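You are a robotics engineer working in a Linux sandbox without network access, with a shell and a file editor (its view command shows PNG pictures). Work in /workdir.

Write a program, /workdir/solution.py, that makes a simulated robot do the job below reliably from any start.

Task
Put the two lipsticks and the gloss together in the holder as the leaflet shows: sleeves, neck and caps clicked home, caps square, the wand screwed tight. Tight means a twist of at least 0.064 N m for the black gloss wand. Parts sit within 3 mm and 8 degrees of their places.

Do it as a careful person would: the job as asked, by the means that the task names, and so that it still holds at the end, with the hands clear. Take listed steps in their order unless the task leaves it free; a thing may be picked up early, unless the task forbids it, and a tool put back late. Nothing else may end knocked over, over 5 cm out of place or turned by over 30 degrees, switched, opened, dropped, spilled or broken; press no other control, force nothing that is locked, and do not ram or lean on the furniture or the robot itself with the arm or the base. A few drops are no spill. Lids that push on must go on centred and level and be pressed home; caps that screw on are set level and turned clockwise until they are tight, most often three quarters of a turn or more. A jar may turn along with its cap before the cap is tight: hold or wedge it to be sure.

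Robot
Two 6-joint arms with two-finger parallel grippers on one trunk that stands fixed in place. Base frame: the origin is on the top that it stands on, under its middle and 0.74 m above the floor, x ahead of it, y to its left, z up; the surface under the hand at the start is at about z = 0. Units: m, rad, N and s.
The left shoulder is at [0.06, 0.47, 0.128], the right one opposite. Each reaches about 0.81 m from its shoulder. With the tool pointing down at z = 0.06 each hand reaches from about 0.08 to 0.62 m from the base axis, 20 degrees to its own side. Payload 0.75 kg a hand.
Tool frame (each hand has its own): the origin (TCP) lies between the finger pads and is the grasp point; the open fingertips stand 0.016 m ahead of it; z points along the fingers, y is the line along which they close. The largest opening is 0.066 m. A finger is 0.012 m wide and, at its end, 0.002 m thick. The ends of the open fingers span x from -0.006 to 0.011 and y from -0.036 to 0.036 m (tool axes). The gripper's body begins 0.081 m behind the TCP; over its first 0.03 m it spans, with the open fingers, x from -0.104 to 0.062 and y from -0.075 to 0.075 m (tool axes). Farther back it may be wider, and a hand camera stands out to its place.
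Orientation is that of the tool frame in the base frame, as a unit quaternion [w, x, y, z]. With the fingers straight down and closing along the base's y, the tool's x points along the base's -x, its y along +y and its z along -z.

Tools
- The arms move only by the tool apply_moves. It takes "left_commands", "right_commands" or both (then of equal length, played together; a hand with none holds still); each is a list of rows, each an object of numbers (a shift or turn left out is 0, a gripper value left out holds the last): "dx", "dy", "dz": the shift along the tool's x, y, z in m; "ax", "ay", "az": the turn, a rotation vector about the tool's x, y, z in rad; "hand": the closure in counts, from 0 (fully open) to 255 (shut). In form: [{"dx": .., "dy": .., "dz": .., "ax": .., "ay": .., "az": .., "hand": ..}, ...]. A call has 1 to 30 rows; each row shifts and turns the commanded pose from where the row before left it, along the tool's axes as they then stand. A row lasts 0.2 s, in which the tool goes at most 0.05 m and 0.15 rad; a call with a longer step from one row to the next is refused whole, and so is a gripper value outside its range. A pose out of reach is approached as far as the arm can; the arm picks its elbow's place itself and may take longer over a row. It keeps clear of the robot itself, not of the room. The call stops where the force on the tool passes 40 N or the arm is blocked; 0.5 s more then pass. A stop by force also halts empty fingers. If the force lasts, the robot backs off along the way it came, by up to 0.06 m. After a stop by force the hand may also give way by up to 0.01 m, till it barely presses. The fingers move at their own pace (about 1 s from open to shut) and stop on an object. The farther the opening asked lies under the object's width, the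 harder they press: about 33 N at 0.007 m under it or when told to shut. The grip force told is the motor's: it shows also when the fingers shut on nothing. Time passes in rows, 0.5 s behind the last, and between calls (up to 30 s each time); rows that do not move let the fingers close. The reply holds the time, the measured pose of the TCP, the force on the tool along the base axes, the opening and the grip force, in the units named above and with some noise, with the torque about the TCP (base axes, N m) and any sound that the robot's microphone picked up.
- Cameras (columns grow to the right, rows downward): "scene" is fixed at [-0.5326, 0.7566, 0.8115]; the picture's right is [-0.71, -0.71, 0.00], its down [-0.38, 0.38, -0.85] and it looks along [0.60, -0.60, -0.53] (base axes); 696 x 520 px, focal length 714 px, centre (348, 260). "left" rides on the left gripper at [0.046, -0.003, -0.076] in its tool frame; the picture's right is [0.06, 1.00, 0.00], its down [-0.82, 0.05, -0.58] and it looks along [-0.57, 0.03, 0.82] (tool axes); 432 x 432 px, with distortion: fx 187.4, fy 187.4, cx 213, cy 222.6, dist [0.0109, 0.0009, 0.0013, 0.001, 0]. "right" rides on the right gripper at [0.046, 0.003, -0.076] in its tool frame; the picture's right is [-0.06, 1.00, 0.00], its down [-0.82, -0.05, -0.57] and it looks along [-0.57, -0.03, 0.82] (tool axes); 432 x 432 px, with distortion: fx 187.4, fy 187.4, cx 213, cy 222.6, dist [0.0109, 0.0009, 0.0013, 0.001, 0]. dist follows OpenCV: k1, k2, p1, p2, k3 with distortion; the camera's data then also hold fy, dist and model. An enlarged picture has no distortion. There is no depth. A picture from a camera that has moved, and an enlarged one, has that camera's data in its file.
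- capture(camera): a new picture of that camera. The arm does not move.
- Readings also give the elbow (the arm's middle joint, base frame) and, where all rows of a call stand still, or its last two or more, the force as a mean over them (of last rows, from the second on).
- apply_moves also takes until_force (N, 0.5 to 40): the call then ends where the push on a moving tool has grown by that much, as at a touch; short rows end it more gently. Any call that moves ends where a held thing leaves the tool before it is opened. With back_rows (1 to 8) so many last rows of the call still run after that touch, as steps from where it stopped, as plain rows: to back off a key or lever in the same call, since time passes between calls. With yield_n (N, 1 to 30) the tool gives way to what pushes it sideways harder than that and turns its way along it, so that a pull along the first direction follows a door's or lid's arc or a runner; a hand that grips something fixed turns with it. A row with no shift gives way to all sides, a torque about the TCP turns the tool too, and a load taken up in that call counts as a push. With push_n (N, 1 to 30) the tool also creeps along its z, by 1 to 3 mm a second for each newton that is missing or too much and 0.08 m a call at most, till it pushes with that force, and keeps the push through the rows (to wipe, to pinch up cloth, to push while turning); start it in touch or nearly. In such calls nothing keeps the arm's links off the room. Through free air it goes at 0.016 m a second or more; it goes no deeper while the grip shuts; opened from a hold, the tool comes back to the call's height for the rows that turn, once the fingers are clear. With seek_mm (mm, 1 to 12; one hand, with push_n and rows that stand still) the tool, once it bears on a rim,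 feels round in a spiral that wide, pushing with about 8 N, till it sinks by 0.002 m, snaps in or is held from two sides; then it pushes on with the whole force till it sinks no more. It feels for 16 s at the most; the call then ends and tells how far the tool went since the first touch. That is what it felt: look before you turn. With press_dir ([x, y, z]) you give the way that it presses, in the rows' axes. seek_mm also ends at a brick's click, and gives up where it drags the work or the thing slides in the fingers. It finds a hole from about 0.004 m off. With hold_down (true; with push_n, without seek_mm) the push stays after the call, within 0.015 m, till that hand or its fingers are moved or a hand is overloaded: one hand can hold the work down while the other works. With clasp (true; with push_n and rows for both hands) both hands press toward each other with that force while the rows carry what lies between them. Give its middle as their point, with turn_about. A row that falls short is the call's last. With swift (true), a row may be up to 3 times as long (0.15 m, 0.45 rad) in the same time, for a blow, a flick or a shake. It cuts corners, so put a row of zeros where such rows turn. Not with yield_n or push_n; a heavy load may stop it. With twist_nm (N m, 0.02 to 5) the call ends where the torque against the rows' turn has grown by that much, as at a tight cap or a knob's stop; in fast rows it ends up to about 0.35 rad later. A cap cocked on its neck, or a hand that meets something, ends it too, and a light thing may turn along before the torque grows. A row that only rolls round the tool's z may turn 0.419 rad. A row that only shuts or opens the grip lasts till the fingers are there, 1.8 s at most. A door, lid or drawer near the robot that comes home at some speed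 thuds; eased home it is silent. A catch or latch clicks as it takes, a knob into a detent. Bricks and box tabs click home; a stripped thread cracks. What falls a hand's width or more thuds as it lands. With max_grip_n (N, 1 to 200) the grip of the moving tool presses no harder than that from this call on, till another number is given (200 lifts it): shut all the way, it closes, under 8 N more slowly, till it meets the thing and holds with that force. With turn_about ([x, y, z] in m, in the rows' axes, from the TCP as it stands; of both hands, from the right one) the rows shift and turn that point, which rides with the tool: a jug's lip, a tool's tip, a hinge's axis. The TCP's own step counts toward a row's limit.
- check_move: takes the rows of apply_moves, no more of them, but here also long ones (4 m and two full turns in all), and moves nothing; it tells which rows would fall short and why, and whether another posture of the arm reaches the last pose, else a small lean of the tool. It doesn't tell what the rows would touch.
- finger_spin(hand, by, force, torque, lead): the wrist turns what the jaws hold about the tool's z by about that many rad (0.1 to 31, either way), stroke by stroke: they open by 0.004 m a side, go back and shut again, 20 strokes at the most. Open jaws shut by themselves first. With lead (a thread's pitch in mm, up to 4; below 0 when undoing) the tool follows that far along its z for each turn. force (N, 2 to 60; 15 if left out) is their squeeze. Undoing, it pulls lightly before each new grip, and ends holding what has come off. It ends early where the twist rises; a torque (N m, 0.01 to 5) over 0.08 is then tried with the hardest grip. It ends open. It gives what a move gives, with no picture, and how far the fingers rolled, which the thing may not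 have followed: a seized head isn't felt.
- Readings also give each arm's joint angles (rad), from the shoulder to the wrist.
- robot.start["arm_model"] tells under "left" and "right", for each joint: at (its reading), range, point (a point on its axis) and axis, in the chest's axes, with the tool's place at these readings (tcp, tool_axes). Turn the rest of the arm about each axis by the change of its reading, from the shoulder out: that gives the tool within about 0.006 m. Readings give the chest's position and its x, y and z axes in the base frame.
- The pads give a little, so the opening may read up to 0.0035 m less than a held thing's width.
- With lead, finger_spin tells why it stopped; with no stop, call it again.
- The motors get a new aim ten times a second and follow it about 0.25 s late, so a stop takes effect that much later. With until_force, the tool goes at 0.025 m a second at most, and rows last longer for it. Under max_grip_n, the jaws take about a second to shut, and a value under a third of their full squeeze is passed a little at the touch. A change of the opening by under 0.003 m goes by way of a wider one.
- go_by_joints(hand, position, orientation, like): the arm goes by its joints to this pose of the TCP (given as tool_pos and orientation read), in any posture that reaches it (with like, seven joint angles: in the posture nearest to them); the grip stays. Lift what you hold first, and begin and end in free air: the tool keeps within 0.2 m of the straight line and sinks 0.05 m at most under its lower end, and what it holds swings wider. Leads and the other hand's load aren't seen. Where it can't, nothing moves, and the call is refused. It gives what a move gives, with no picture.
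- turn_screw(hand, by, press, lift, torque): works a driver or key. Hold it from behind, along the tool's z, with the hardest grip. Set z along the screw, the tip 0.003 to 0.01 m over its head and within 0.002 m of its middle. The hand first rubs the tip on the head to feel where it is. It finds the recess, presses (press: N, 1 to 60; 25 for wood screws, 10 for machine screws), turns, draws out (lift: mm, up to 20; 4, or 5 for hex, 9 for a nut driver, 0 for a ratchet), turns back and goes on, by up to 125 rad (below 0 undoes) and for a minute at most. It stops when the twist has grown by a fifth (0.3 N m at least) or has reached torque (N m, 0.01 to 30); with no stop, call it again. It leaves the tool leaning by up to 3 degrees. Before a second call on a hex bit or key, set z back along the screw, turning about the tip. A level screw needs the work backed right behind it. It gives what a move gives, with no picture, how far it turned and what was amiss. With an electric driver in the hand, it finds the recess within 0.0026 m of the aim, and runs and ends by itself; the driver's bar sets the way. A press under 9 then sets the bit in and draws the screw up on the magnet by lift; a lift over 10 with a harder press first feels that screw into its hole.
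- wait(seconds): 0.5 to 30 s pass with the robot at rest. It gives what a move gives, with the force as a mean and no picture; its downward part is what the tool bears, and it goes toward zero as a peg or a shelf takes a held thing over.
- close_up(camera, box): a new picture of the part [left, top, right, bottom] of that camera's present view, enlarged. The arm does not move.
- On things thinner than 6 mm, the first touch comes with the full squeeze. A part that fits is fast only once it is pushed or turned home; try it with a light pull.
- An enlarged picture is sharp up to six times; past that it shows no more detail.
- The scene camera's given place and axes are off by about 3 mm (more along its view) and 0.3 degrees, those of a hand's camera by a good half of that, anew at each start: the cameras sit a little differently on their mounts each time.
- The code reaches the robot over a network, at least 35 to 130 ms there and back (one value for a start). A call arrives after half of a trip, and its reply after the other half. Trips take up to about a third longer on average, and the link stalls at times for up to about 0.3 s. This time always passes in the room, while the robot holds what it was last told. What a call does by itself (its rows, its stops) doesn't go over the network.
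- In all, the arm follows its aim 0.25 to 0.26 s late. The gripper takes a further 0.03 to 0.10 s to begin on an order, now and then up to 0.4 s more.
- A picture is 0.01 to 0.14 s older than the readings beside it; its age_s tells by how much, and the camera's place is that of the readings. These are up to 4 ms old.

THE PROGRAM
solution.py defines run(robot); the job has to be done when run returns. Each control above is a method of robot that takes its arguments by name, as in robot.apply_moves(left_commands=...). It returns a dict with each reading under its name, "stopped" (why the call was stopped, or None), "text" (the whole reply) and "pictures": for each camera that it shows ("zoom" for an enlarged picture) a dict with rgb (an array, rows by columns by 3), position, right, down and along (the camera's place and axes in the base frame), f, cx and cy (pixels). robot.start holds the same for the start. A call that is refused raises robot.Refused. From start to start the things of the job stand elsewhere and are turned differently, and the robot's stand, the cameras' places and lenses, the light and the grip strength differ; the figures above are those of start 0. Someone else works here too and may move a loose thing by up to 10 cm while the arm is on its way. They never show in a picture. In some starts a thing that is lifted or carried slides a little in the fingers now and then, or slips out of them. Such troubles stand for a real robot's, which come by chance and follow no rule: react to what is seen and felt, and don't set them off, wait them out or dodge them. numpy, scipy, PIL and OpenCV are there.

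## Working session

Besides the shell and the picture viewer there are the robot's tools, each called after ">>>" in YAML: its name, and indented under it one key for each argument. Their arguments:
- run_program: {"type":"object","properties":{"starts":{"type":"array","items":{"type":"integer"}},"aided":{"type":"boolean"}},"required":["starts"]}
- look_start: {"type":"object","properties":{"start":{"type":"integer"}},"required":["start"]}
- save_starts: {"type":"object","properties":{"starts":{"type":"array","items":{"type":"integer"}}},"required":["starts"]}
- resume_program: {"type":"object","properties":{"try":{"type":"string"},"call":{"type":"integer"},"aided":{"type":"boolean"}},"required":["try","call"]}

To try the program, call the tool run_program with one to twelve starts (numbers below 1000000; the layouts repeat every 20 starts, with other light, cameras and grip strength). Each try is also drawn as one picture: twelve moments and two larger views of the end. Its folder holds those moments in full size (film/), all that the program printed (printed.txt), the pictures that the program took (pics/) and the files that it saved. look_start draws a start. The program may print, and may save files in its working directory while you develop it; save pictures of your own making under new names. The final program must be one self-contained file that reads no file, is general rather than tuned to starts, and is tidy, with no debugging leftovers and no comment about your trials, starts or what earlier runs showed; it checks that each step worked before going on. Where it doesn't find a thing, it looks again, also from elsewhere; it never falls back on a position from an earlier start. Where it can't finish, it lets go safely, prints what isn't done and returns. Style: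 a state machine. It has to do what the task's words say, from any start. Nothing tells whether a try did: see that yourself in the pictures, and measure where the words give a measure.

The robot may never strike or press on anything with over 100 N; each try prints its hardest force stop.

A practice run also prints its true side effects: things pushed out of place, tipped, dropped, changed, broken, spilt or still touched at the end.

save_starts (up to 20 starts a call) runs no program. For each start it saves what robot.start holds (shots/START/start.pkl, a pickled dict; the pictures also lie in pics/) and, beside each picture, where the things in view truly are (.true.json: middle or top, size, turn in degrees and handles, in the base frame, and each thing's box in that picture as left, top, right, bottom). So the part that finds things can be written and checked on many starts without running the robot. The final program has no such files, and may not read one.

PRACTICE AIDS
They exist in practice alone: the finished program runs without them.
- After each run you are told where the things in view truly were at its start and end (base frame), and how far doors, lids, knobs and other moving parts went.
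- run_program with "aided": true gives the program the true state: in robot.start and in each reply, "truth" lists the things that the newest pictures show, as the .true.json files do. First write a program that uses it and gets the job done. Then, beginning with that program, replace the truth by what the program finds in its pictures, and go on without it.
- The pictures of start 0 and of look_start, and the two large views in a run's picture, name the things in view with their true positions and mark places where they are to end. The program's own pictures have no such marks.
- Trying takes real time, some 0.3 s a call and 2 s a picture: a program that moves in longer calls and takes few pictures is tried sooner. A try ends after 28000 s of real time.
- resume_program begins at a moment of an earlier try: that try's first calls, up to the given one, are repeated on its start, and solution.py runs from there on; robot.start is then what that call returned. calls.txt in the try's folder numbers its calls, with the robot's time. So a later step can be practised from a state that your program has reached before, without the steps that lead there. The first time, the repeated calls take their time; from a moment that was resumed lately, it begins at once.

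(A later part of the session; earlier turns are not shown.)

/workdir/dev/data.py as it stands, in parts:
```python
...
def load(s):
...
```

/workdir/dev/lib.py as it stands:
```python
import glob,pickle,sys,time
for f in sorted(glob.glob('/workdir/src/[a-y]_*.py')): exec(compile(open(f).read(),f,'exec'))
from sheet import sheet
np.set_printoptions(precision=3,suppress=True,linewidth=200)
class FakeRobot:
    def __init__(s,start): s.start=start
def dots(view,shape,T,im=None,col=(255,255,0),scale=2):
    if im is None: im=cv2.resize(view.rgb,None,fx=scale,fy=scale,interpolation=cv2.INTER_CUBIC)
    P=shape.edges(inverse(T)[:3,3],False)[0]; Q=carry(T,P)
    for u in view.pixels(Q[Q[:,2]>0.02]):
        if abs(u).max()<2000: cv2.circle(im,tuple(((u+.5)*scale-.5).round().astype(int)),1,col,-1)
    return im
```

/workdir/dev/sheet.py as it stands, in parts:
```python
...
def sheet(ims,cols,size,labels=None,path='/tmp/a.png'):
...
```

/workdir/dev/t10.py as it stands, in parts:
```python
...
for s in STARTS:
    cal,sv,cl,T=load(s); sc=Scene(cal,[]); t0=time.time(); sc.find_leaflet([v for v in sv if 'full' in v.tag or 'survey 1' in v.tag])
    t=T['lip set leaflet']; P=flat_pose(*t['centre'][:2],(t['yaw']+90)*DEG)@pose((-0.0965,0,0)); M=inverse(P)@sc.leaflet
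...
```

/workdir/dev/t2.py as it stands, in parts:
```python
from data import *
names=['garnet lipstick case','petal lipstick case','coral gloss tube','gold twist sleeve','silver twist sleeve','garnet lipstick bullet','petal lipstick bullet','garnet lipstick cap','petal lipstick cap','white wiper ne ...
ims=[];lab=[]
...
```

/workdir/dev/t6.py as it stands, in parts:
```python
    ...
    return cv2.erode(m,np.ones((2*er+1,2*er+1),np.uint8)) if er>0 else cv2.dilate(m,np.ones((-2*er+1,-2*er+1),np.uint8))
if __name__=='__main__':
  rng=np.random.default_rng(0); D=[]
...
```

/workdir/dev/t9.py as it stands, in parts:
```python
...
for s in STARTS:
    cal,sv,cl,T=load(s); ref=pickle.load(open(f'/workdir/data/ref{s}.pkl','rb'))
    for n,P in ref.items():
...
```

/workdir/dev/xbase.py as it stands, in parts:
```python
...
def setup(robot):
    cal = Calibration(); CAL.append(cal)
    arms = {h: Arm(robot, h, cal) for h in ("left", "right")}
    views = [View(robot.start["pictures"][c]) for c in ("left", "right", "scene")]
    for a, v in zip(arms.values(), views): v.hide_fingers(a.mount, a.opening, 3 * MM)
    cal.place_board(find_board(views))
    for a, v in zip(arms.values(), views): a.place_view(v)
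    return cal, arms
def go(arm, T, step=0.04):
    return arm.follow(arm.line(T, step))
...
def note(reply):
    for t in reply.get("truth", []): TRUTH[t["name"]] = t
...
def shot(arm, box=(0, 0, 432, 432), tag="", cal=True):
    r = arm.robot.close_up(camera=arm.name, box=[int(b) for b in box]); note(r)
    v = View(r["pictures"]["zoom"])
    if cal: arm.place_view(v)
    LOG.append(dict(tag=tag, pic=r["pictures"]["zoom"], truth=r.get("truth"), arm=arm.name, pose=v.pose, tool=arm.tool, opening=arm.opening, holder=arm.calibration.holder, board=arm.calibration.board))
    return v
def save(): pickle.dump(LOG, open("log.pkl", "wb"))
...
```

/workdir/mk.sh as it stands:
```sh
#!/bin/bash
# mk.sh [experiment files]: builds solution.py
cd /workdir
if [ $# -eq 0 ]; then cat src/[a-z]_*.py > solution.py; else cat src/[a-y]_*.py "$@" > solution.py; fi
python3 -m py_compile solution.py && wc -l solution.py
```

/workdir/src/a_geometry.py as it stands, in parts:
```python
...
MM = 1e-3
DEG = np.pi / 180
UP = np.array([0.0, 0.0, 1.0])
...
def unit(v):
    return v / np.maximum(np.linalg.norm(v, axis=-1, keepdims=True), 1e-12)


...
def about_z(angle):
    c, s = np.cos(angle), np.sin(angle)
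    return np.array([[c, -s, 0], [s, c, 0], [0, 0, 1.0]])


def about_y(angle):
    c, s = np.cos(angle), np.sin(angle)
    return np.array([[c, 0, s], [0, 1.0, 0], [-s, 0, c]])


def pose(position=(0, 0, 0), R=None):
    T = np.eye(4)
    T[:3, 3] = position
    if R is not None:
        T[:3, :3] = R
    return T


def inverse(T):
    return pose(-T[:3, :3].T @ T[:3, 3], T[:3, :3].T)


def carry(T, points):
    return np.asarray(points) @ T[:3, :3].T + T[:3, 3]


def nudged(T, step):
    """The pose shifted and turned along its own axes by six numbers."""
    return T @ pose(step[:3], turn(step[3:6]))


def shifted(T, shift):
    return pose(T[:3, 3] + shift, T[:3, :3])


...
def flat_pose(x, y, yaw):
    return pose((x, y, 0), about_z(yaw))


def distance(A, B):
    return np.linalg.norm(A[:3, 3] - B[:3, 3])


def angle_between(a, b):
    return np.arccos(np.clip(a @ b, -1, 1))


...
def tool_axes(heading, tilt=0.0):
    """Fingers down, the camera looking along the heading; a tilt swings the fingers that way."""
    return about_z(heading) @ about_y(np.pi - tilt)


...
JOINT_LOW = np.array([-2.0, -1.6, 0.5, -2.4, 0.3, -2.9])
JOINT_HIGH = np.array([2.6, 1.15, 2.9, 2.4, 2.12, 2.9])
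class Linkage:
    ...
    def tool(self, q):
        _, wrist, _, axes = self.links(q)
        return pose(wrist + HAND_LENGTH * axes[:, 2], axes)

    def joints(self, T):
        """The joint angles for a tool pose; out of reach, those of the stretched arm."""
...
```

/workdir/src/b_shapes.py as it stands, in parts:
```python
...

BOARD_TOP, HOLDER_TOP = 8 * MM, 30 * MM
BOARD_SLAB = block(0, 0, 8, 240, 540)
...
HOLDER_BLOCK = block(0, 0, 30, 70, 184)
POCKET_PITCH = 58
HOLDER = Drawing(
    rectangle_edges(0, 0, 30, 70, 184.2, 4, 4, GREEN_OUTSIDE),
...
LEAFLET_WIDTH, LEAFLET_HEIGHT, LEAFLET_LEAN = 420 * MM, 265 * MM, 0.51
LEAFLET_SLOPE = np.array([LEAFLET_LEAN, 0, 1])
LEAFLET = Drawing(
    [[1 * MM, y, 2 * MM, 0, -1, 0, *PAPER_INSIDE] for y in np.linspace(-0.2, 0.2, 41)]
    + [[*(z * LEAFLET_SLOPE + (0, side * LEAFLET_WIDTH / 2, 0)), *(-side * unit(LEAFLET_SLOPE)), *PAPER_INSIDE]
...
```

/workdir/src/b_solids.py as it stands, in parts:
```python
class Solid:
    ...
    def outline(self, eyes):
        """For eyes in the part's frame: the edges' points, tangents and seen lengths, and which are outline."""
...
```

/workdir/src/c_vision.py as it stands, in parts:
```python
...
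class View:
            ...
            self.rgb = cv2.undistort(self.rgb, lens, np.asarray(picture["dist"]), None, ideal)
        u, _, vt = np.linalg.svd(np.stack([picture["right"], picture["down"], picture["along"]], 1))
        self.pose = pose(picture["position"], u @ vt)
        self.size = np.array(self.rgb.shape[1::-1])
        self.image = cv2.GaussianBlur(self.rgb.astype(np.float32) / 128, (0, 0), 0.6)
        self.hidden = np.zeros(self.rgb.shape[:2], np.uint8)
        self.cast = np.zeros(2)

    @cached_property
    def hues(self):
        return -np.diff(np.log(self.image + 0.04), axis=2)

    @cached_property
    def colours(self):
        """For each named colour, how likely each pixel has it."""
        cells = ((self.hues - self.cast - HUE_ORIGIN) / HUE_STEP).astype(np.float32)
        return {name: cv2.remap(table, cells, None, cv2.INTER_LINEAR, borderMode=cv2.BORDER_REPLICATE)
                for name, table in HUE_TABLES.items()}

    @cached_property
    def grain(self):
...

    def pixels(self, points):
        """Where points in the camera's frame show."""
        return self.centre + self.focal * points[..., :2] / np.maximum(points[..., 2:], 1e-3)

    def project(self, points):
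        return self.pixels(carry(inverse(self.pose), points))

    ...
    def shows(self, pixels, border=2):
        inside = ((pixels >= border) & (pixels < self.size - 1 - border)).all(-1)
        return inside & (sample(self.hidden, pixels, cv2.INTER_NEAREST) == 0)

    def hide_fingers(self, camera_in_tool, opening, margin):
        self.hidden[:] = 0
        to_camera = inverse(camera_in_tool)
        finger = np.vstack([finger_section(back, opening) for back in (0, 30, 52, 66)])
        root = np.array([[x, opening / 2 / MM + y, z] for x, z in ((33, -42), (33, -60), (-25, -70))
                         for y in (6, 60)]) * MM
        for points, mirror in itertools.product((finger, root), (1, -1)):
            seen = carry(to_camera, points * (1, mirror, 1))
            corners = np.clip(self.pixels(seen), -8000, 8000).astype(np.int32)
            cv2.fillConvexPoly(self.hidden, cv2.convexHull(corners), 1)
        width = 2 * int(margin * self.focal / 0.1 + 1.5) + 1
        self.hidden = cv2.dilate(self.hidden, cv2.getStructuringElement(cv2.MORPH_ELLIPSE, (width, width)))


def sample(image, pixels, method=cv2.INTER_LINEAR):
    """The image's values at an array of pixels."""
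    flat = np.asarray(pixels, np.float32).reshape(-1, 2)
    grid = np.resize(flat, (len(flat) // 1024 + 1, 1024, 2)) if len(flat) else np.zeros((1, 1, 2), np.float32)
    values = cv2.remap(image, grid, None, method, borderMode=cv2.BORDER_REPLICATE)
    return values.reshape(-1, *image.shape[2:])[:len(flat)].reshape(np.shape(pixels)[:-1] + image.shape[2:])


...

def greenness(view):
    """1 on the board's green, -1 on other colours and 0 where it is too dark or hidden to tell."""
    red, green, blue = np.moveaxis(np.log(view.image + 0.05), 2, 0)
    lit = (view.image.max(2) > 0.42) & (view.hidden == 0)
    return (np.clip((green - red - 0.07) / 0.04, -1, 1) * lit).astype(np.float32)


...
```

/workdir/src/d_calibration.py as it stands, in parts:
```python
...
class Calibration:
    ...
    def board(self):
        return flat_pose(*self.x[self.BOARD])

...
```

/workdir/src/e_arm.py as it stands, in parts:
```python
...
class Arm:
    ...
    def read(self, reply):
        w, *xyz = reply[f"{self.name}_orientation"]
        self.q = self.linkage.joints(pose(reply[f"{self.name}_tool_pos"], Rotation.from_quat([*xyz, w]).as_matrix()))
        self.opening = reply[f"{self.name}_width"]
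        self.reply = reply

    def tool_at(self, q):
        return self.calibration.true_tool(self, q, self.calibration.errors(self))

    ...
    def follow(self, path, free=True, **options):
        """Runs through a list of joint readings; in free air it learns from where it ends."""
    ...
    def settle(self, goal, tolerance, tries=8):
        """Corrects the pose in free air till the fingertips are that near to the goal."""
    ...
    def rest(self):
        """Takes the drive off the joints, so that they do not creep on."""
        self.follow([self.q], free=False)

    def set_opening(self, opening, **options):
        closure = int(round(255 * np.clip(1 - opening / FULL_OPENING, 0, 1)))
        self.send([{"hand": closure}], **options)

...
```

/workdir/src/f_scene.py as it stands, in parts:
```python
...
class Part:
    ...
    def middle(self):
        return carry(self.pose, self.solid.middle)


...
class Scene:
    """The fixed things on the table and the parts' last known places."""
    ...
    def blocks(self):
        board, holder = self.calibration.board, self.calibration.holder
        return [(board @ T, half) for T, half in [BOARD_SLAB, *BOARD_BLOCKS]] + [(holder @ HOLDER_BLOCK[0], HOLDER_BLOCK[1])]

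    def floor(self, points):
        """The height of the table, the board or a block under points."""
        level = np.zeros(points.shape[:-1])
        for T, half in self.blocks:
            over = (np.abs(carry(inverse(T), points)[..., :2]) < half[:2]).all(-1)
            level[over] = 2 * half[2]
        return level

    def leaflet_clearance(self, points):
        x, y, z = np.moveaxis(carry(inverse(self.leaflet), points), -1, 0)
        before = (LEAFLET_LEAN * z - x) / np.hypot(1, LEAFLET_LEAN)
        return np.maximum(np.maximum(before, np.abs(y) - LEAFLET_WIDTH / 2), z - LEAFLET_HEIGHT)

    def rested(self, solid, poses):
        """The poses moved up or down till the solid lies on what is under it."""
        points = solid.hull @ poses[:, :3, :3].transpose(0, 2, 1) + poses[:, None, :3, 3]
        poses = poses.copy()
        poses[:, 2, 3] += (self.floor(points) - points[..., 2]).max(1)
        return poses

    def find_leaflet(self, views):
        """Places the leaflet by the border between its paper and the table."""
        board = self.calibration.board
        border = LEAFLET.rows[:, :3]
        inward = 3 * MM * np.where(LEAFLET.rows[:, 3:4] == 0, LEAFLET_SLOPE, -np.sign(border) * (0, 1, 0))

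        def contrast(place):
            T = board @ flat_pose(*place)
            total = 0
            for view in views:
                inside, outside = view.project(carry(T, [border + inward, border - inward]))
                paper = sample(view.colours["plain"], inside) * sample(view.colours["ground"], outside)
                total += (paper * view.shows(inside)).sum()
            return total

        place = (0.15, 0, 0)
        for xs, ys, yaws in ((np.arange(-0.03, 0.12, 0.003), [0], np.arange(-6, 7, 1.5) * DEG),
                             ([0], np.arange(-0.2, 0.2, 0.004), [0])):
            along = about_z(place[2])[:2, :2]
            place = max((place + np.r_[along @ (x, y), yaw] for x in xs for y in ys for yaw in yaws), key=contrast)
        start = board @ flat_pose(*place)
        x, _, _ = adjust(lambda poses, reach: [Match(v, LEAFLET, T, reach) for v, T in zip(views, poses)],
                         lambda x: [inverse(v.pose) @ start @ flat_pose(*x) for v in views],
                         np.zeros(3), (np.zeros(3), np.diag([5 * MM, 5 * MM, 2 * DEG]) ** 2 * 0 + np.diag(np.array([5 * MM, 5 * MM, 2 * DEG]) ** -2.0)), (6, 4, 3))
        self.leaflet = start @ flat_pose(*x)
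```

```bash
cd /workdir; python3 - <<'E'
s=open('src/b_shapes.py').read()
s=s.replace("[[1 * MM, y, 2 * MM, 0, -1, 0","[[2 * MM, y, 2 * MM, 0, -1, 0")
open('src/b_shapes.py','w').write(s)
s=open('src/f_scene.py').read()
s=s.replace("""(np.zeros(3), np.diag([5 * MM, 5 * MM, 2 * DEG]) ** 2 * 0 + np.diag(np.array([5 * MM, 5 * MM, 2 * DEG]) ** -2.0)), (6, 4, 3))""","""about_zero(5 * MM, 5 * MM, 2 * DEG), (6, 4, 3))""")
open('src/f_scene.py','w').write(s)
s=open('src/c_vision.py').read()
s=s.replace('''def greenness(view):''','''def about_zero(*doubts):
    """A prior for adjust: numbers near zero, each with its doubt."""
    return np.zeros(len(doubts)), np.diag(np.array(doubts) ** -2.0)


def greenness(view):''')
open('src/c_vision.py','w').write(s)
s=open('src/a_geometry.py').read()
s=s.replace('''def nudged(T, step):''','''def carry_each(poses, points):
    """The points under each of a stack of poses."""
    return points @ poses[:, :3, :3].transpose(0, 2, 1) + poses[:, None, :3, 3]


def stacked(positions, rotations):
    poses = np.tile(np.eye(4), (len(positions), 1, 1))
    poses[:, :3, 3], poses[:, :3, :3] = positions, rotations
    return poses


def nudged(T, step):''')
open('src/a_geometry.py','w').write(s)
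s=open('src/f_scene.py').read()
s=s.replace("solid.hull @ poses[:, :3, :3].transpose(0, 2, 1) + poses[:, None, :3, 3]","carry_each(poses, solid.hull)")
open('src/f_scene.py','w').write(s)
E
cat > src/g_finding.py <<'E'


# ---------------------------------------------------------------------------- finding parts

CELL = 3 * MM
LEVELS = np.arange(5, 75, 6) * MM


def likeness(part, poses, views):
    """How well each pose explains the views' edges and colours, in mm of outline, and the outline seen."""
    solid = part.solid
    total, length = np.zeros(len(poses)), np.zeros(len(poses))
    for view in views:
        seen = inverse(view.pose) @ poses
        points, tangents, weights, outer = solid.outline(-np.einsum("nij,ni->nj", seen[:, :3, :3], seen[:, :3, 3]))
        points, tangents = carry_each(seen, points), tangents @ seen[:, :3, :3].transpose(0, 2, 1)
        pixels, core = view.pixels(points), view.pixels(carry_each(seen, solid.core))
        x, y = np.moveaxis(unit(tangents[..., :2] - points[..., :2] / points[..., 2:] * tangents[..., 2:]), 2, 0)
        grain = sample(view.grain, pixels)
        edge = grain[..., 0] * (y * y - x * x) - 2 * grain[..., 1] * x * y
        across = np.stack([-y, x], 2)
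        across *= np.sign((across * (pixels - core.mean(1, keepdims=True))).sum(2, keepdims=True))
        across *= 1.5 + 0.8 * MM * view.focal / np.maximum(points[..., 2:], 0.03)
        colour = view.colours[part.colour]
        border = (sample(colour, pixels - across) - sample(colour, pixels + across)) * outer
        filling = sample(colour, core).mean(1, keepdims=True)
        weights = weights * view.shows(pixels) / MM
        total += (weights * (edge + 0.4 * border + 0.4 * filling - 0.45)).sum(1)
        length += weights.sum(1)
    return total, length


def facing(views, point, count=8):
    """The views that show a point largest."""
    showing = [view for view in views if view.shows(view.project(point), -20)]
    return sorted(showing, key=lambda view: np.linalg.norm(view.pose[:3, 3] - point) / view.focal)[:count]


def attitudes(solid):
    """The ways in which a solid may stand, lean or lie."""
    spins = np.arange(0, 90, 15) if solid.square else [0]
    standing = [about_z(spin * DEG) @ about_y(tilt) for spin in spins for tilt in (0, np.pi)]
    lying = [about_z(yaw * DEG) @ about_y(tilt * DEG)
             for tilt, step in ((28, 30), (68, 15), (90, 10), (110, 15)) for yaw in range(0, 360, step)]
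    return np.array(standing + lying)


def likenesses_of(solid, T):
    """The pose, and the others in which the solid fills about the same space."""
    turns = [np.eye(3), about_y(np.pi)]
    if solid.length < 1.2 * solid.width and solid.square:
        turns += [about_z(k * np.pi / 2) @ about_y(np.pi / 2) for k in range(4)]
    if solid.slant:
        turns = [R @ about_z(k * np.pi / 4) for R in turns for k in range(8)]
    return np.array([T @ pose(solid.middle - R @ solid.middle, R) for R in turns])


class Search:
    """Looks for parts in a set of views, within a box on the table."""

    def __init__(self, scene, views, low, high):
        self.scene, self.views = scene, views
        self.random = np.random.default_rng(0)
        self.low = np.r_[low[:2], LEVELS[0]]
        self.grid = np.stack(np.meshgrid(np.arange(low[0], high[0], CELL), np.arange(low[1], high[1], CELL), LEVELS,
                                         indexing="ij"), -1)
        self.pixels = [view.project(self.grid).astype(np.float32) for view in views]
        self.shown = [view.shows(pixels) for view, pixels in zip(views, self.pixels)]
        free = (self.grid[..., 2] > scene.floor(self.grid) + 2 * MM) & (scene.leaflet_clearance(self.grid) > 3 * MM)
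        self.weight = free / (np.sum(self.shown, 0) + 0.5)
        self.volumes = {}

    def volume(self, colour):
        """For each cell, the share of the views that show that colour there."""
        if colour not in self.volumes:
            self.volumes[colour] = self.weight * sum(sample(view.colours[colour], pixels) * shown for view, pixels, shown
                                                     in zip(self.views, self.pixels, self.shown))
        return self.volumes[colour]

    def spots(self, part):
        """The places where the part's colour gathers, the likeliest first."""
        columns = ndimage.gaussian_filter(self.volume(part.colour), (1, 1, 0.5)).max(2)
        peaks = (columns == ndimage.maximum_filter(columns, 7)) & (columns > 0.2)
        return self.grid[peaks][np.argsort(-columns[peaks])[:14], 0]

    def best_at(self, part, spot):
        """The likeliest pose of the part that covers a spot, with its likeness per mm of outline."""
        solid, views = part.solid, facing(self.views, spot + 20 * MM * UP)
        turns = attitudes(solid)
        count = 6000
        turns = turns[self.random.integers(len(turns), size=count)]
        pins = solid.core[self.random.integers(len(solid.core), size=count)]
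        poses = self.scene.rested(solid, stacked(spot - (turns @ pins[..., None])[..., 0]
                                                 + self.random.normal(size=(count, 3)) * 2 * MM, turns))
        cells = (carry_each(poses, solid.core) - self.low) / (CELL, CELL, LEVELS[1] - LEVELS[0])
        filling = ndimage.map_coordinates(self.volume(part.colour), np.moveaxis(cells, 2, 0), order=1).mean(1)
        poses = poses[np.argsort(-filling)[:400]]
        return self.climb(part, poses, views)

    def climb(self, part, poses, views):
        solid = part.solid
        for spread in (2.0, 1.4, 1.0, 0.6):
            best = poses[np.argsort(-likeness(part, poses, views)[0])[:8]]
            steps = self.random.normal(size=(120, 6)) * spread * np.r_[[MM] * 3, 2 * DEG, 2 * DEG, 4 * DEG]
            steps[:8] = 0
            best = np.tile(best, (15, 1, 1))
            turns = Rotation.from_rotvec(steps[:, 3:]).as_matrix() @ best[:, :3, :3]
            poses = self.scene.rested(solid, stacked(carry_each(best, solid.middle[None])[:, 0] + steps[:, :3]
                                                     - turns @ solid.middle, turns))
        total, length = likeness(part, poses, views)
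        k = total.argmax()
        return total[k] / (length[k] + 100), poses[k]
E
cat > dev/t11.py <<'E'
from data import *
PARTS=[('garnet lipstick case',CASE,'garnet'),('petal lipstick case',CASE,'petal'),('coral gloss tube',TUBE,'coral'),('gold twist sleeve',SLEEVE,'gold'),('silver twist sleeve',SLEEVE,'plain'),('garnet lipstick bullet',BULLET,'garnet'),('petal lipstick bullet',BULLET,'petal'),('garnet lipstick cap',CAP,'garnet'),('petal lipstick cap',CAP,'petal'),('white wiper neck',NECK,'plain')]
def scene_of(s):
    cal,sv,cl,T=load(s); sc=Scene(cal,[Part(*p) for p in PARTS]); sc.find_leaflet([v for v in sv if 'full' in v.tag or 'survey 1' in v.tag])
    return sc,[v for v in sv if 'full' not in v.tag],cl,T,pickle.load(open(f'/workdir/data/ref{s}.pkl','rb'))
if __name__=='__main__':
  ims=[];lab=[]
  for s in map(int,sys.argv[1:]):
    sc,sv,cl,T,ref=scene_of(s); B=sc.calibration.board[:3,3]; t0=time.time()
    S=Search(sc,sv,B+(-0.32,-0.42,0),B+(0.24,0.42,0))
    for c in ('garnet','petal','coral','gold','plain'):
        im=np.repeat((ndimage.gaussian_filter(S.volume(c),(1,1,0.5)).max(2)*255).astype(np.uint8)[...,None],3,2)
        for p in sc.parts:
            if p.colour==c: cv2.circle(im,tuple(((T[p.name]['centre']-S.low)[1::-1]/CELL).astype(int)),12,(255,0,0),1)
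        ims.append(im); lab.append(f'{s} {c}')
    print(time.time()-t0)
  sheet(ims,5,(350,234),lab)
E
cd dev; python3 t11.py 200 201 206 215 219
```

```text
2.373422861099243
2.211320161819458
1.6374335289001465
1.7260658740997314
1.3121824264526367
```

View /tmp/a.png

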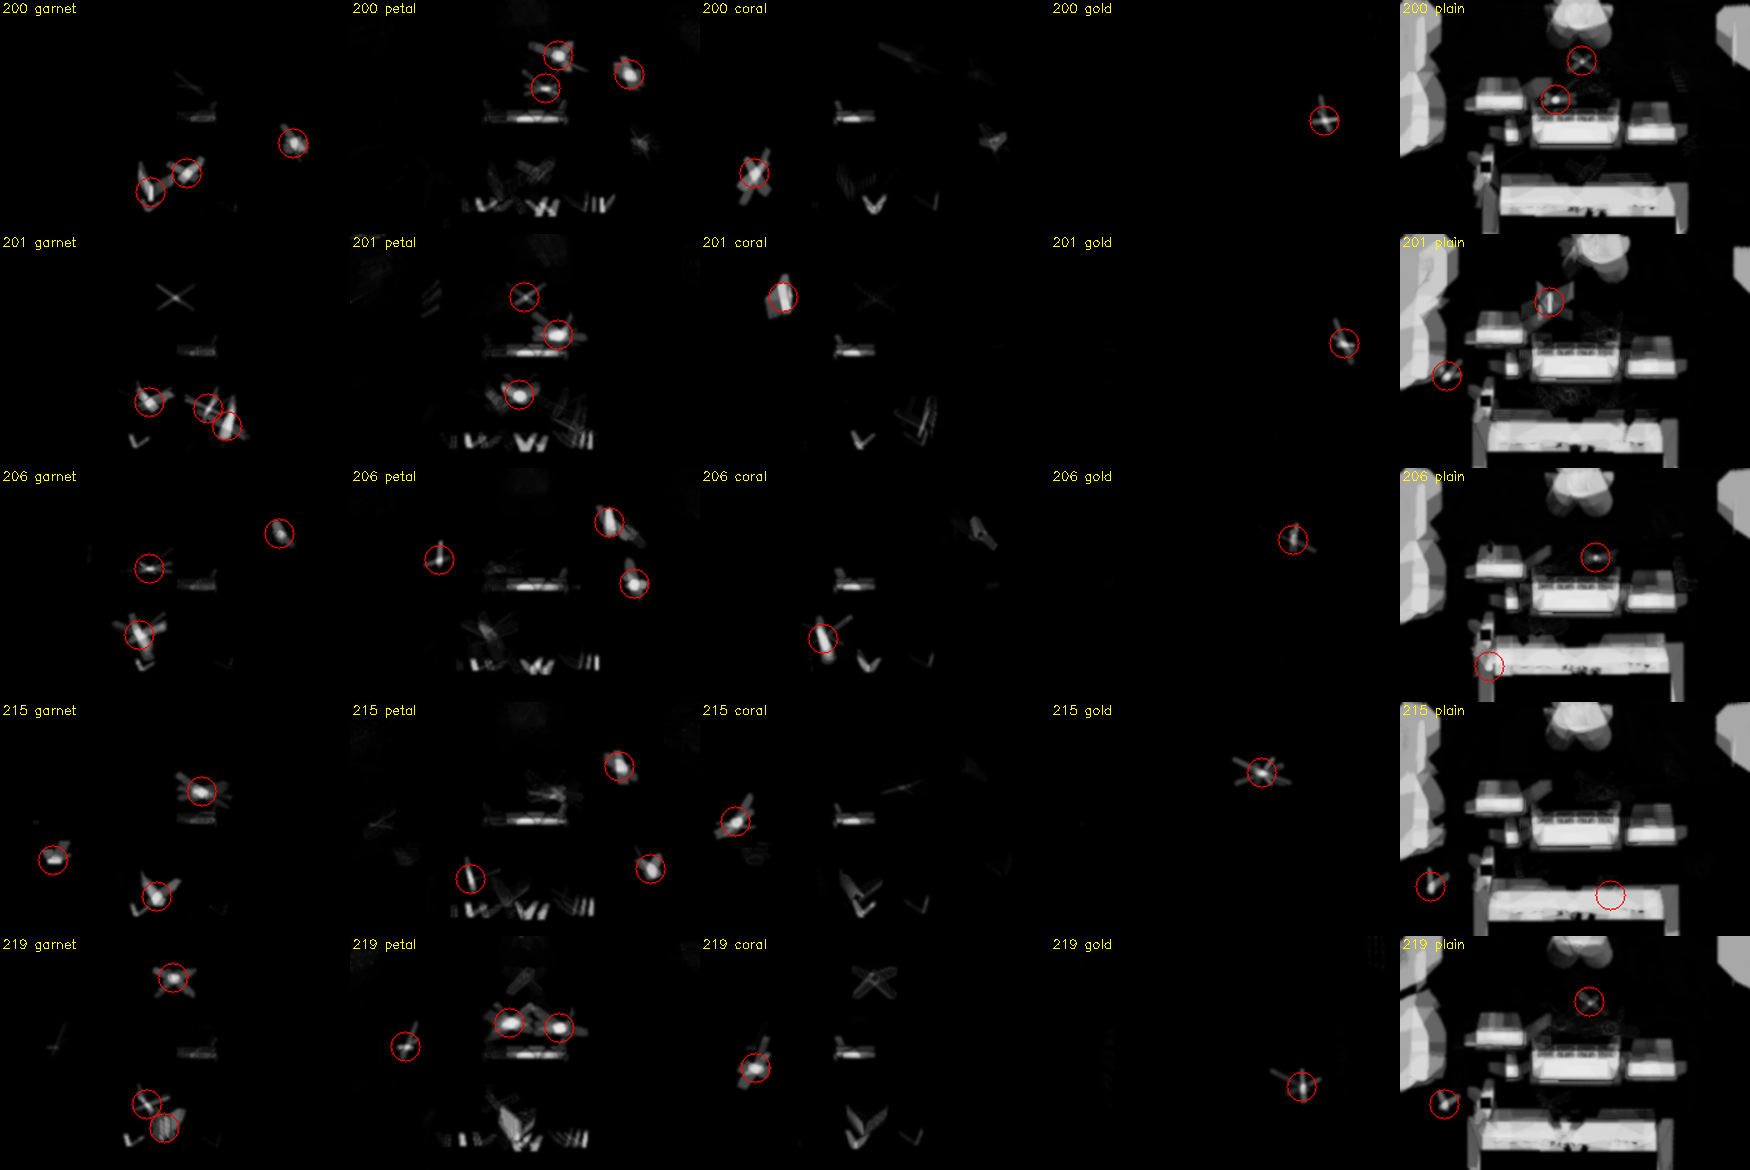

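```bash
cd /workdir; python3 - <<'E'
s=open('src/c_vision.py').read()
old=s[s.index('    @cached_property\n    def grain'):s.index('    def pixels(self')]
s=s.replace(old,'''    @cached_property
    def grain(self):
        return grain_of(self.image, 1.4)

''')
s=s.replace('''    def hide_fingers(self''','''    def cover(self, mask, corners):
        """Marks the pixels of a convex body."""
        seen = carry(inverse(self.pose), corners)
        seen = seen[seen[:, 2] > 0.02]
        if len(seen) > 2:
            cv2.fillConvexPoly(mask, cv2.convexHull(np.clip(self.pixels(seen), -8000, 8000).astype(np.int32)), 1)

    def hide_fingers(self''')
s=s.replace('''def sample(image''','''def grain_of(image, blur):
    """The edges' strength, up to 1, as a vector at twice the angle of their normal."""
    image = np.sqrt(cv2.GaussianBlur(image, (0, 0), 0.5) + 0.03)
    x, y = cv2.Sobel(image, -1, 1, 0) / 8, cv2.Sobel(image, -1, 0, 1) / 8
    strength = (x * x + y * y).sum(2, keepdims=True) + 0.012 ** 2
    return cv2.GaussianBlur(np.stack([(x * x - y * y).sum(2), 2 * (x * y).sum(2)], 2) / strength, (0, 0), blur)


def sample(image''')
open('src/c_vision.py','w').write(s)

s=open('src/f_scene.py').read()
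s=s.replace('''    def rested(self''','''    def lookalikes(self, view, colour):
        """The pixels of fixed things that share a part's colour."""
        mask = np.zeros(view.hidden.shape, np.uint8)
        view.cover(mask, carry(self.leaflet, [z * LEAFLET_SLOPE + (0, y, 0) for z in np.linspace(0, LEAFLET_HEIGHT, 6)
                                              for y in np.linspace(-0.5, 0.5, 9) * LEAFLET_WIDTH]))
        labels = self.calibration.holder @ HOLDER_LABELS[0], HOLDER_LABELS[1]
        for T, half in self.blocks[1:] if colour == "plain" else [labels]:
            view.cover(mask, carry(T, BOX_CORNERS * half))
        return cv2.dilate(mask, np.ones((5, 5), np.uint8))

    def rested(self''')
open('src/f_scene.py','w').write(s)
s=open('src/b_shapes.py').read()
s=s.replace('''POCKET_PITCH = 58
''','''HOLDER_LABELS = pose(np.array([-25, 0, 30]) * MM), np.array([7, 83, 0]) * MM
POCKET_PITCH = 58
''').replace('''BOARD_TOP, HOLDER_TOP =''','''BOX_CORNERS = np.array(list(itertools.product((-1, 1), repeat=3)))
BOARD_TOP, HOLDER_TOP =''')
open('src/b_shapes.py','w').write(s)

s=open('src/g_finding.py').read()
old=s[s.index('        free = (self.grid'):s.index('    def best_at')]
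s=s.replace(old,'''        self.free = (self.grid[..., 2] > scene.floor(self.grid) + 2 * MM) & (scene.leaflet_clearance(self.grid) > 0)
        self.volumes = {}

    def volume(self, colour):
        """For each cell, the share of the views that show that colour there."""
        if colour not in self.volumes:
            votes, voters = 0, 0.5
            for view, pixels, shown in zip(self.views, self.pixels, self.shown):
                say = shown * (1 - 0.75 * sample(self.scene.lookalikes(view, colour), pixels))
                votes, voters = votes + sample(view.colours[colour], pixels) * say ** 2, voters + say
            self.volumes[colour] = self.free * votes / voters
        return self.volumes[colour]

    def colour_spots(self, colour):
        """The places where a colour gathers, the likeliest first."""
        columns = ndimage.gaussian_filter(self.volume(colour), (1, 1, 0.5)).max(2)
        return peaks(ndimage.white_tophat(columns, 13), self.grid[:, :, 0], 7, 0.12, 8)

    def ring_spots(self, solid):
        """The places where a ring shows at the height of a standing solid's top."""
        low, high = self.grid[0, 0, 0], self.grid[-1, -1, 0]
        tops = np.stack(np.meshgrid(np.arange(low[0], high[0], MM), np.arange(low[1], high[1], MM), [0.0]), -1)[:, :, 0]
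        tops[..., 2] = np.minimum(self.scene.floor(tops), BOARD_TOP) + solid.length
        votes, voters = 0, 0.5
        for view in self.views:
            pixels = view.project(tops)
            shown = view.shows(pixels)[..., None]
            votes, voters = votes + shown * grain_of(sample(view.image, pixels), 0.7), voters + shown
        x, y = np.meshgrid(np.arange(-10, 11), np.arange(-10, 11))
        band = np.exp(-(np.hypot(x, y) - solid.sections[-1, 2] / 2 / MM + 0.5) ** 2)
        rings = sum(cv2.filter2D((votes / voters)[..., k], -1, wave(2 * np.arctan2(y, x)) * band / band.sum())
                    for k, wave in enumerate((np.cos, np.sin)))
        return peaks(rings, tops, 15, 0.15, 4)

    def candidates(self, part):
        """The poses that the part may have, each with its likeness, the likeliest first."""
        found = [self.best_at(part, spot) for spot in self.colour_spots(part.colour)]
        if not part.solid.square:
            for top in self.ring_spots(part.solid):
                poses = np.array([pose(top - part.solid.length * UP)])
                found.append(self.climb(part, poses, facing(self.views, top)))
        return sorted(found, key=lambda candidate: -candidate[0])

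''')
s=s.replace('''class Search:''','''def peaks(values, places, spacing, least, count):
    """The places of the highest local maxima."""
    top = (values == ndimage.maximum_filter(values, spacing)) & (values > least)
    return places[top][np.argsort(-values[top])[:count]]


class Search:''')
s=s.replace('''            best = np.tile(best, (15, 1, 1))
''','''            best = np.resize(best, (120, 4, 4))
''')
open('src/g_finding.py','w').write(s)
E
cat > dev/t12.py <<'E'
from t11 import *
for s in map(int,sys.argv[1:]):
    sc,sv,cl,T,ref=scene_of(s); B=sc.calibration.board[:3,3]; t0=time.time()
    S=Search(sc,sv,B+(-0.32,-0.42,0),B+(0.24,0.42,0))
    for p in sc.parts:
        C=S.candidates(p); R=ref[p.name]; c=carry(R,p.solid.middle)
        d=[np.linalg.norm(carry(P,p.solid.middle)-c)/MM for _,P in C]
        good=[k for k in range(len(C)) if d[k]<8]; bad=[k for k in range(len(C)) if d[k]>=20]
        g=f"{C[good[0]][0]:.2f} d {d[good[0]]:.1f} ang {angle_between(C[good[0]][1][:3,2],R[:3,2])/DEG:3.0f}" if good else 'MISS'
        near=lambda P:min(ref,key=lambda n:np.linalg.norm(T[n]['centre']-carry(P,p.solid.middle)) if np.linalg.norm(T[n]['centre']-carry(P,p.solid.middle))<0.03 else 1+(n!='black gloss wand'))
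        print(s,f"{p.name:24s} tilt {T[p.name]['tilt']:3d} true {g} | false",f"{C[bad[0]][0]:.2f} {near(C[bad[0]][1])}" if bad else '', '<<<' if not good or good[0]>0 and d[0]>8 else '')
    print('time',time.time()-t0)
E
cd dev; export OMP_NUM_THREADS=1 OPENBLAS_NUM_THREADS=1 MALLOC_TRIM_THRESHOLD_=2000000000 MALLOC_MMAP_THRESHOLD_=2000000000; (python3 t12.py 206 201 > /tmp/r1.txt & python3 t12.py 215 219 > /tmp/r2.txt; wait); cat /tmp/r1.txt /tmp/r2.txt
```

```text
206 garnet lipstick case     tilt   0 true 0.46 d 1.8 ang   4 | false 0.40 garnet lipstick cap 
206 petal lipstick case      tilt   0 true 0.72 d 0.5 ang   1 | false 0.39 petal lipstick cap 
206 coral gloss tube         tilt   0 true 0.80 d 1.0 ang   0 | false -0.07 garnet lipstick case 
206 gold twist sleeve        tilt   0 true 0.61 d 0.9 ang   2 | false 0.11 silver twist sleeve 
206 silver twist sleeve      tilt   0 true 0.25 d 0.3 ang   1 | false 0.25 black gloss wand <<<
206 garnet lipstick bullet   tilt   0 true 0.67 d 0.6 ang   2 | false 0.21 garnet lipstick case 
206 petal lipstick bullet    tilt   0 true 0.58 d 1.1 ang   0 | false 0.29 petal lipstick case 
206 garnet lipstick cap      tilt   0 true 0.60 d 1.2 ang 176 | false 0.12 garnet lipstick case 
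206 petal lipstick cap       tilt   0 true 0.52 d 0.6 ang 177 | false 0.26 petal lipstick case 
206 white wiper neck         tilt 105 true 0.29 d 0.6 ang  10 | false 0.17 black gloss wand 
time 27.059654474258423
201 garnet lipstick case     tilt   0 true 0.72 d 0.7 ang   2 | false 0.35 garnet lipstick cap 
201 petal lipstick case      tilt   0 true 0.76 d 0.7 ang   2 | false 0.45 petal lipstick cap 
201 coral gloss tube         tilt  90 true 0.85 d 0.8 ang 178 | false 0.19 coral gloss tube 
201 gold twist sleeve        tilt   0 true 0.70 d 0.8 ang   1 | false 0.10 gold twist sleeve 
201 silver twist sleeve      tilt  90 true 0.54 d 0.4 ang   1 | false 0.29 black gloss wand 
201 garnet lipstick bullet   tilt   0 true 0.71 d 1.6 ang   2 | false 0.31 garnet lipstick case 
201 petal lipstick bullet    tilt   0 true 0.37 d 1.2 ang   1 | false 0.31 petal lipstick case 
201 garnet lipstick cap      tilt   0 true 0.60 d 0.5 ang   1 | false 0.25 garnet lipstick case 
201 petal lipstick cap       tilt   0 true 0.67 d 0.4 ang 179 | false 0.26 petal lipstick case 
201 white wiper neck         tilt   0 true 0.64 d 0.4 ang   4 | false 0.19 black gloss wand 
time 27.772343397140503
215 garnet lipstick case     tilt  90 true 0.44 d 1.3 ang  92 | false 0.29 garnet lipstick cap 
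215 petal lipstick case      tilt   0 true 0.65 d 0.4 ang   2 | false 0.31 petal lipstick cap 
215 coral gloss tube         tilt   0 true 0.65 d 0.6 ang   1 | false 0.16 coral gloss tube 
215 gold twist sleeve        tilt   0 true 0.79 d 1.5 ang   2 | false 0.10 silver twist sleeve 
215 silver twist sleeve      tilt   0 true 0.17 d 0.4 ang   1 | false 0.25 black gloss wand <<<
215 garnet lipstick bullet   tilt  90 true 0.74 d 1.1 ang   2 | false 0.25 garnet lipstick case 
215 petal lipstick bullet    tilt   0 true 0.59 d 2.6 ang   4 | false 0.32 petal lipstick case 
215 garnet lipstick cap      tilt   0 true 0.55 d 0.4 ang 179 | false 0.19 garnet lipstick case 
215 petal lipstick cap       tilt   0 true 0.47 d 1.6 ang 177 | false 0.44 garnet lipstick cap 
215 white wiper neck         tilt 105 true 0.37 d 1.1 ang   2 | false 0.19 black gloss wand 
time 26.925118923187256
219 garnet lipstick case     tilt   0 true 0.60 d 0.8 ang   2 | false 0.13 garnet lipstick cap 
219 petal lipstick case      tilt   0 true 0.77 d 0.7 ang   2 | false 0.38 petal lipstick cap 
219 coral gloss tube         tilt   0 true 0.76 d 1.1 ang   2 | false 0.05 black gloss wand 
219 gold twist sleeve        tilt   0 true 0.68 d 0.9 ang   0 | false 0.09 silver twist sleeve 
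219 silver twist sleeve      tilt   0 true 0.17 d 0.9 ang   2 | false 0.26 black gloss wand <<<
219 garnet lipstick bullet   tilt   0 true 0.65 d 0.6 ang   1 | false 0.27 garnet lipstick cap 
219 petal lipstick bullet    tilt   0 true 0.54 d 0.3 ang   2 | false 0.36 garnet lipstick cap 
219 garnet lipstick cap      tilt  66 true 0.46 d 1.0 ang   1 | false 0.12 garnet lipstick case 
219 petal lipstick cap       tilt   0 true 0.62 d 0.6 ang 179 | false 0.46 garnet lipstick cap 
219 white wiper neck         tilt   0 true 0.58 d 0.5 ang   1 | false 0.18 black gloss wand 
time 28.19864273071289
```

```bash
cd /workdir/dev; ls ../pics ../start0/pics ../shots/0 ../shots/0/pics 2>/dev/null | head -40; cat > t13.py <<'E'
from t11 import *
# rectified leaflet from the best views
best=[]
for s in (206,211,203):
    sc,sv,cl,T,ref=scene_of(s)
    cal,sva,cl,T=load(s)
    ys,zs=np.meshgrid(np.linspace(0.21,-0.21,1100),np.linspace(0.265,0,780))
    P=carry(sc.leaflet,np.stack([zs*0.51+0.002,ys,zs],-1)); out=np.zeros(P.shape); W=np.zeros(P.shape[:2])
    for v in sva+cl:
        u=v.project(P); w=v.shows(u,4)*(v.focal/np.linalg.norm(P-v.pose[:3,3],axis=2))
        m=w>W; out[m]=sample(v.rgb,u,cv2.INTER_CUBIC)[m]; W=np.maximum(W,w)
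    best.append(out.astype(np.uint8))
sheet(best[:1],1,(1100,780))
E
python3 t13.py
```

```text
../pics:

../shots/0:
pics
start.pkl

../shots/0/pics:
000_left.json
000_left.png
000_left.true.json
000_right.json
000_right.png
000_right.true.json
000_scene.json
000_scene.png
000_scene.true.json

../start0/pics:
000_left.json
000_left.png
000_right.json
000_right.png
000_scene.json
000_scene.png
```

View /tmp/a.png

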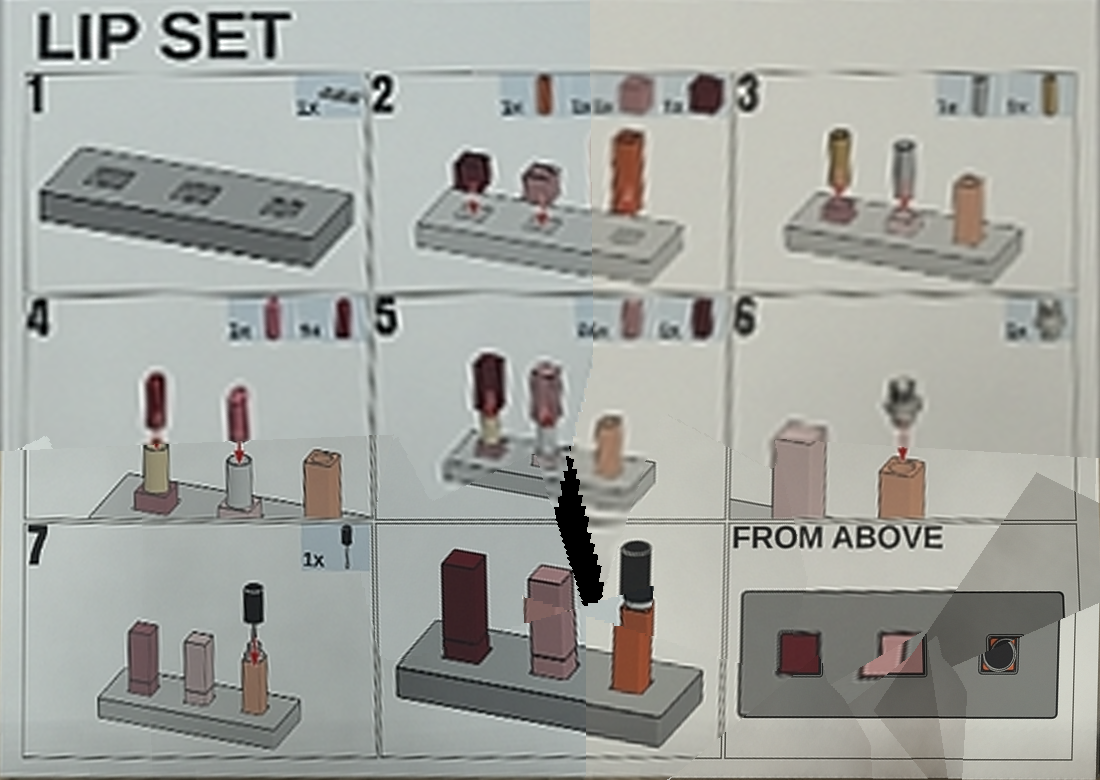

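```bash
cd /workdir/dev; cat > t13.py <<'E'
from t11 import *
best=[]
for s in STARTS:
    cal,sva,cl,T=load(s); t=T['lip set leaflet']; L=flat_pose(*t['centre'][:2],(t['yaw']+90)*DEG)@pose((-0.0965,0,0))
    ys,zs=np.meshgrid(np.linspace(0.07,-0.21,320),np.linspace(0.24,0.16,110))
    P=carry(L,np.stack([zs*0.51+0.002,ys,zs],-1)); out=np.zeros(P.shape); W=np.zeros(P.shape[:2])
    for v in sva:
        u=v.project(P); w=v.shows(u,4)*(v.focal/np.linalg.norm(P-v.pose[:3,3],axis=2))*(sample(cv2.GaussianBlur(v.image,(0,0),3),u).max(-1)>0.5)
        m=w>W; out[m]=sample(v.rgb,u,cv2.INTER_CUBIC)[m]; W=np.maximum(W,w)
    best.append(out.astype(np.uint8))
sheet(best,4,(320,110),STARTS)
E
python3 t13.py
```

```text
(no output)
```

View /tmp/a.png

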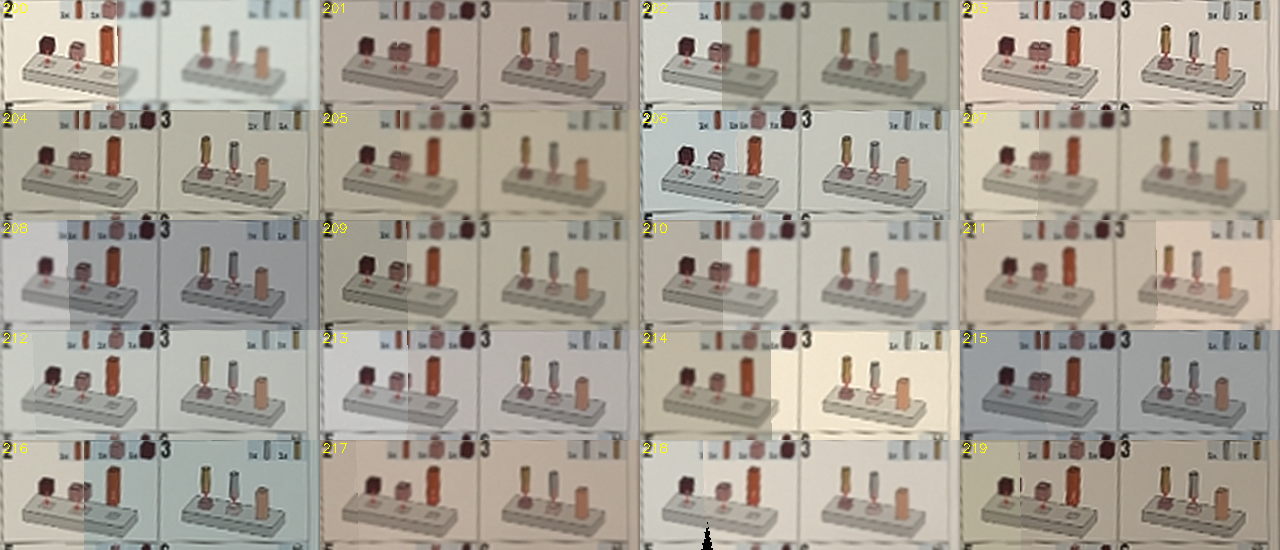

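```bash
cd /workdir; cat > dev/ex11.py <<'E'
def ok(arm, T):
    q = arm.joints(T)
    return (q > JOINT_LOW + 0.05).all() and (q < JOINT_HIGH - 0.05).all() and distance(arm.tool_at(q), T) < 0.002
def jgo(arm, T):
    q0, q1 = arm.q, arm.joints(T); A = arm.tool
    n = int(max(np.abs(q1 - q0).max() / 0.1, distance(A, T) / 0.035)) + 2
    path = []
    for s in (1 - np.cos(np.linspace(0, np.pi, n + 1)[1:])) / 2:
        M = arm.tool_at(q0 + s * (q1 - q0))
        path.append(arm.joints(pose(A[:3, 3] + s * (T[:3, 3] - A[:3, 3]) + UP * 0.03 * np.sin(np.pi * s), M[:3, :3])))
    arm.follow(path)
def run(robot):
    note(robot.start)
    cal, arms = setup(robot); L, R = arms["left"], arms["right"]
    jgo(R, pose((0.27, -0.45, 0.22), tool_axes(0)))
    for x, y, hd in ((-0.14, 0.17, 0), (0.0, 0.17, 0), (-0.05, 0.18, -90), (-0.05, 0.37, -90)):
        Rm = tool_axes(hd * DEG, 10 * DEG); jgo(L, pose(carry(cal.board, (x, y, 0.30)) - Rm @ L.mount[:3, 3], Rm)); shot(L)
    L.set_opening(0.02)
    for tilt in (0, -30, -40, -50, -60, -70, 40, 50, 60, 70, 80):
        hd = -75 if tilt > 0 else -20
        p = (0.42, 0.36) if tilt > 0 else (0.30, 0.42)
        Rm = tool_axes(hd * DEG, tilt * DEG)
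        guess = -min((Rm @ np.array(c) * MM)[2] for c in ((8.5, 0, 16), (-1.3, 0, 16), (62, 0, -76), (-104, 0, -81)))
        T = pose((*p, guess + 0.008), Rm)
        if not ok(L, T): print(tilt, "infeasible", L.joints(T)); continue
        jgo(L, shifted(T, (0, 0, 0.09))); go(L, T, 0.02); L.settle(T, MM, 2)
        if tilt in (0, 50, 60, -40): shot(L, tag="low")
        base = None
        for k in range(25):
            z = L.tool[2, 3]; L.follow([L.joints(pose((*p, z - 0.003), Rm))]); F = L.reply["left_ft_force"][2]
            if F > 11 or L.reply["stopped"]: break
        M = L.tool
        print(tilt, "up", M[2, :3].round(4).tolist(), "z %.1f guess %.1f" % (M[2, 3] / MM, guess / MM), "F", F, k, "q", L.q)
        if tilt in (60, -50):
            r = robot.close_up(camera="scene", box=[0, 150, 260, 410]); cv2.imwrite(f"s{tilt}.png", r["pictures"]["zoom"]["rgb"][..., ::-1])
        L.rest(); go(L, shifted(M, (0, 0, 0.1)), 0.02)
    save()
E
./mk.sh dev/xbase.py dev/ex11.py
```

```text
1211 solution.py
```

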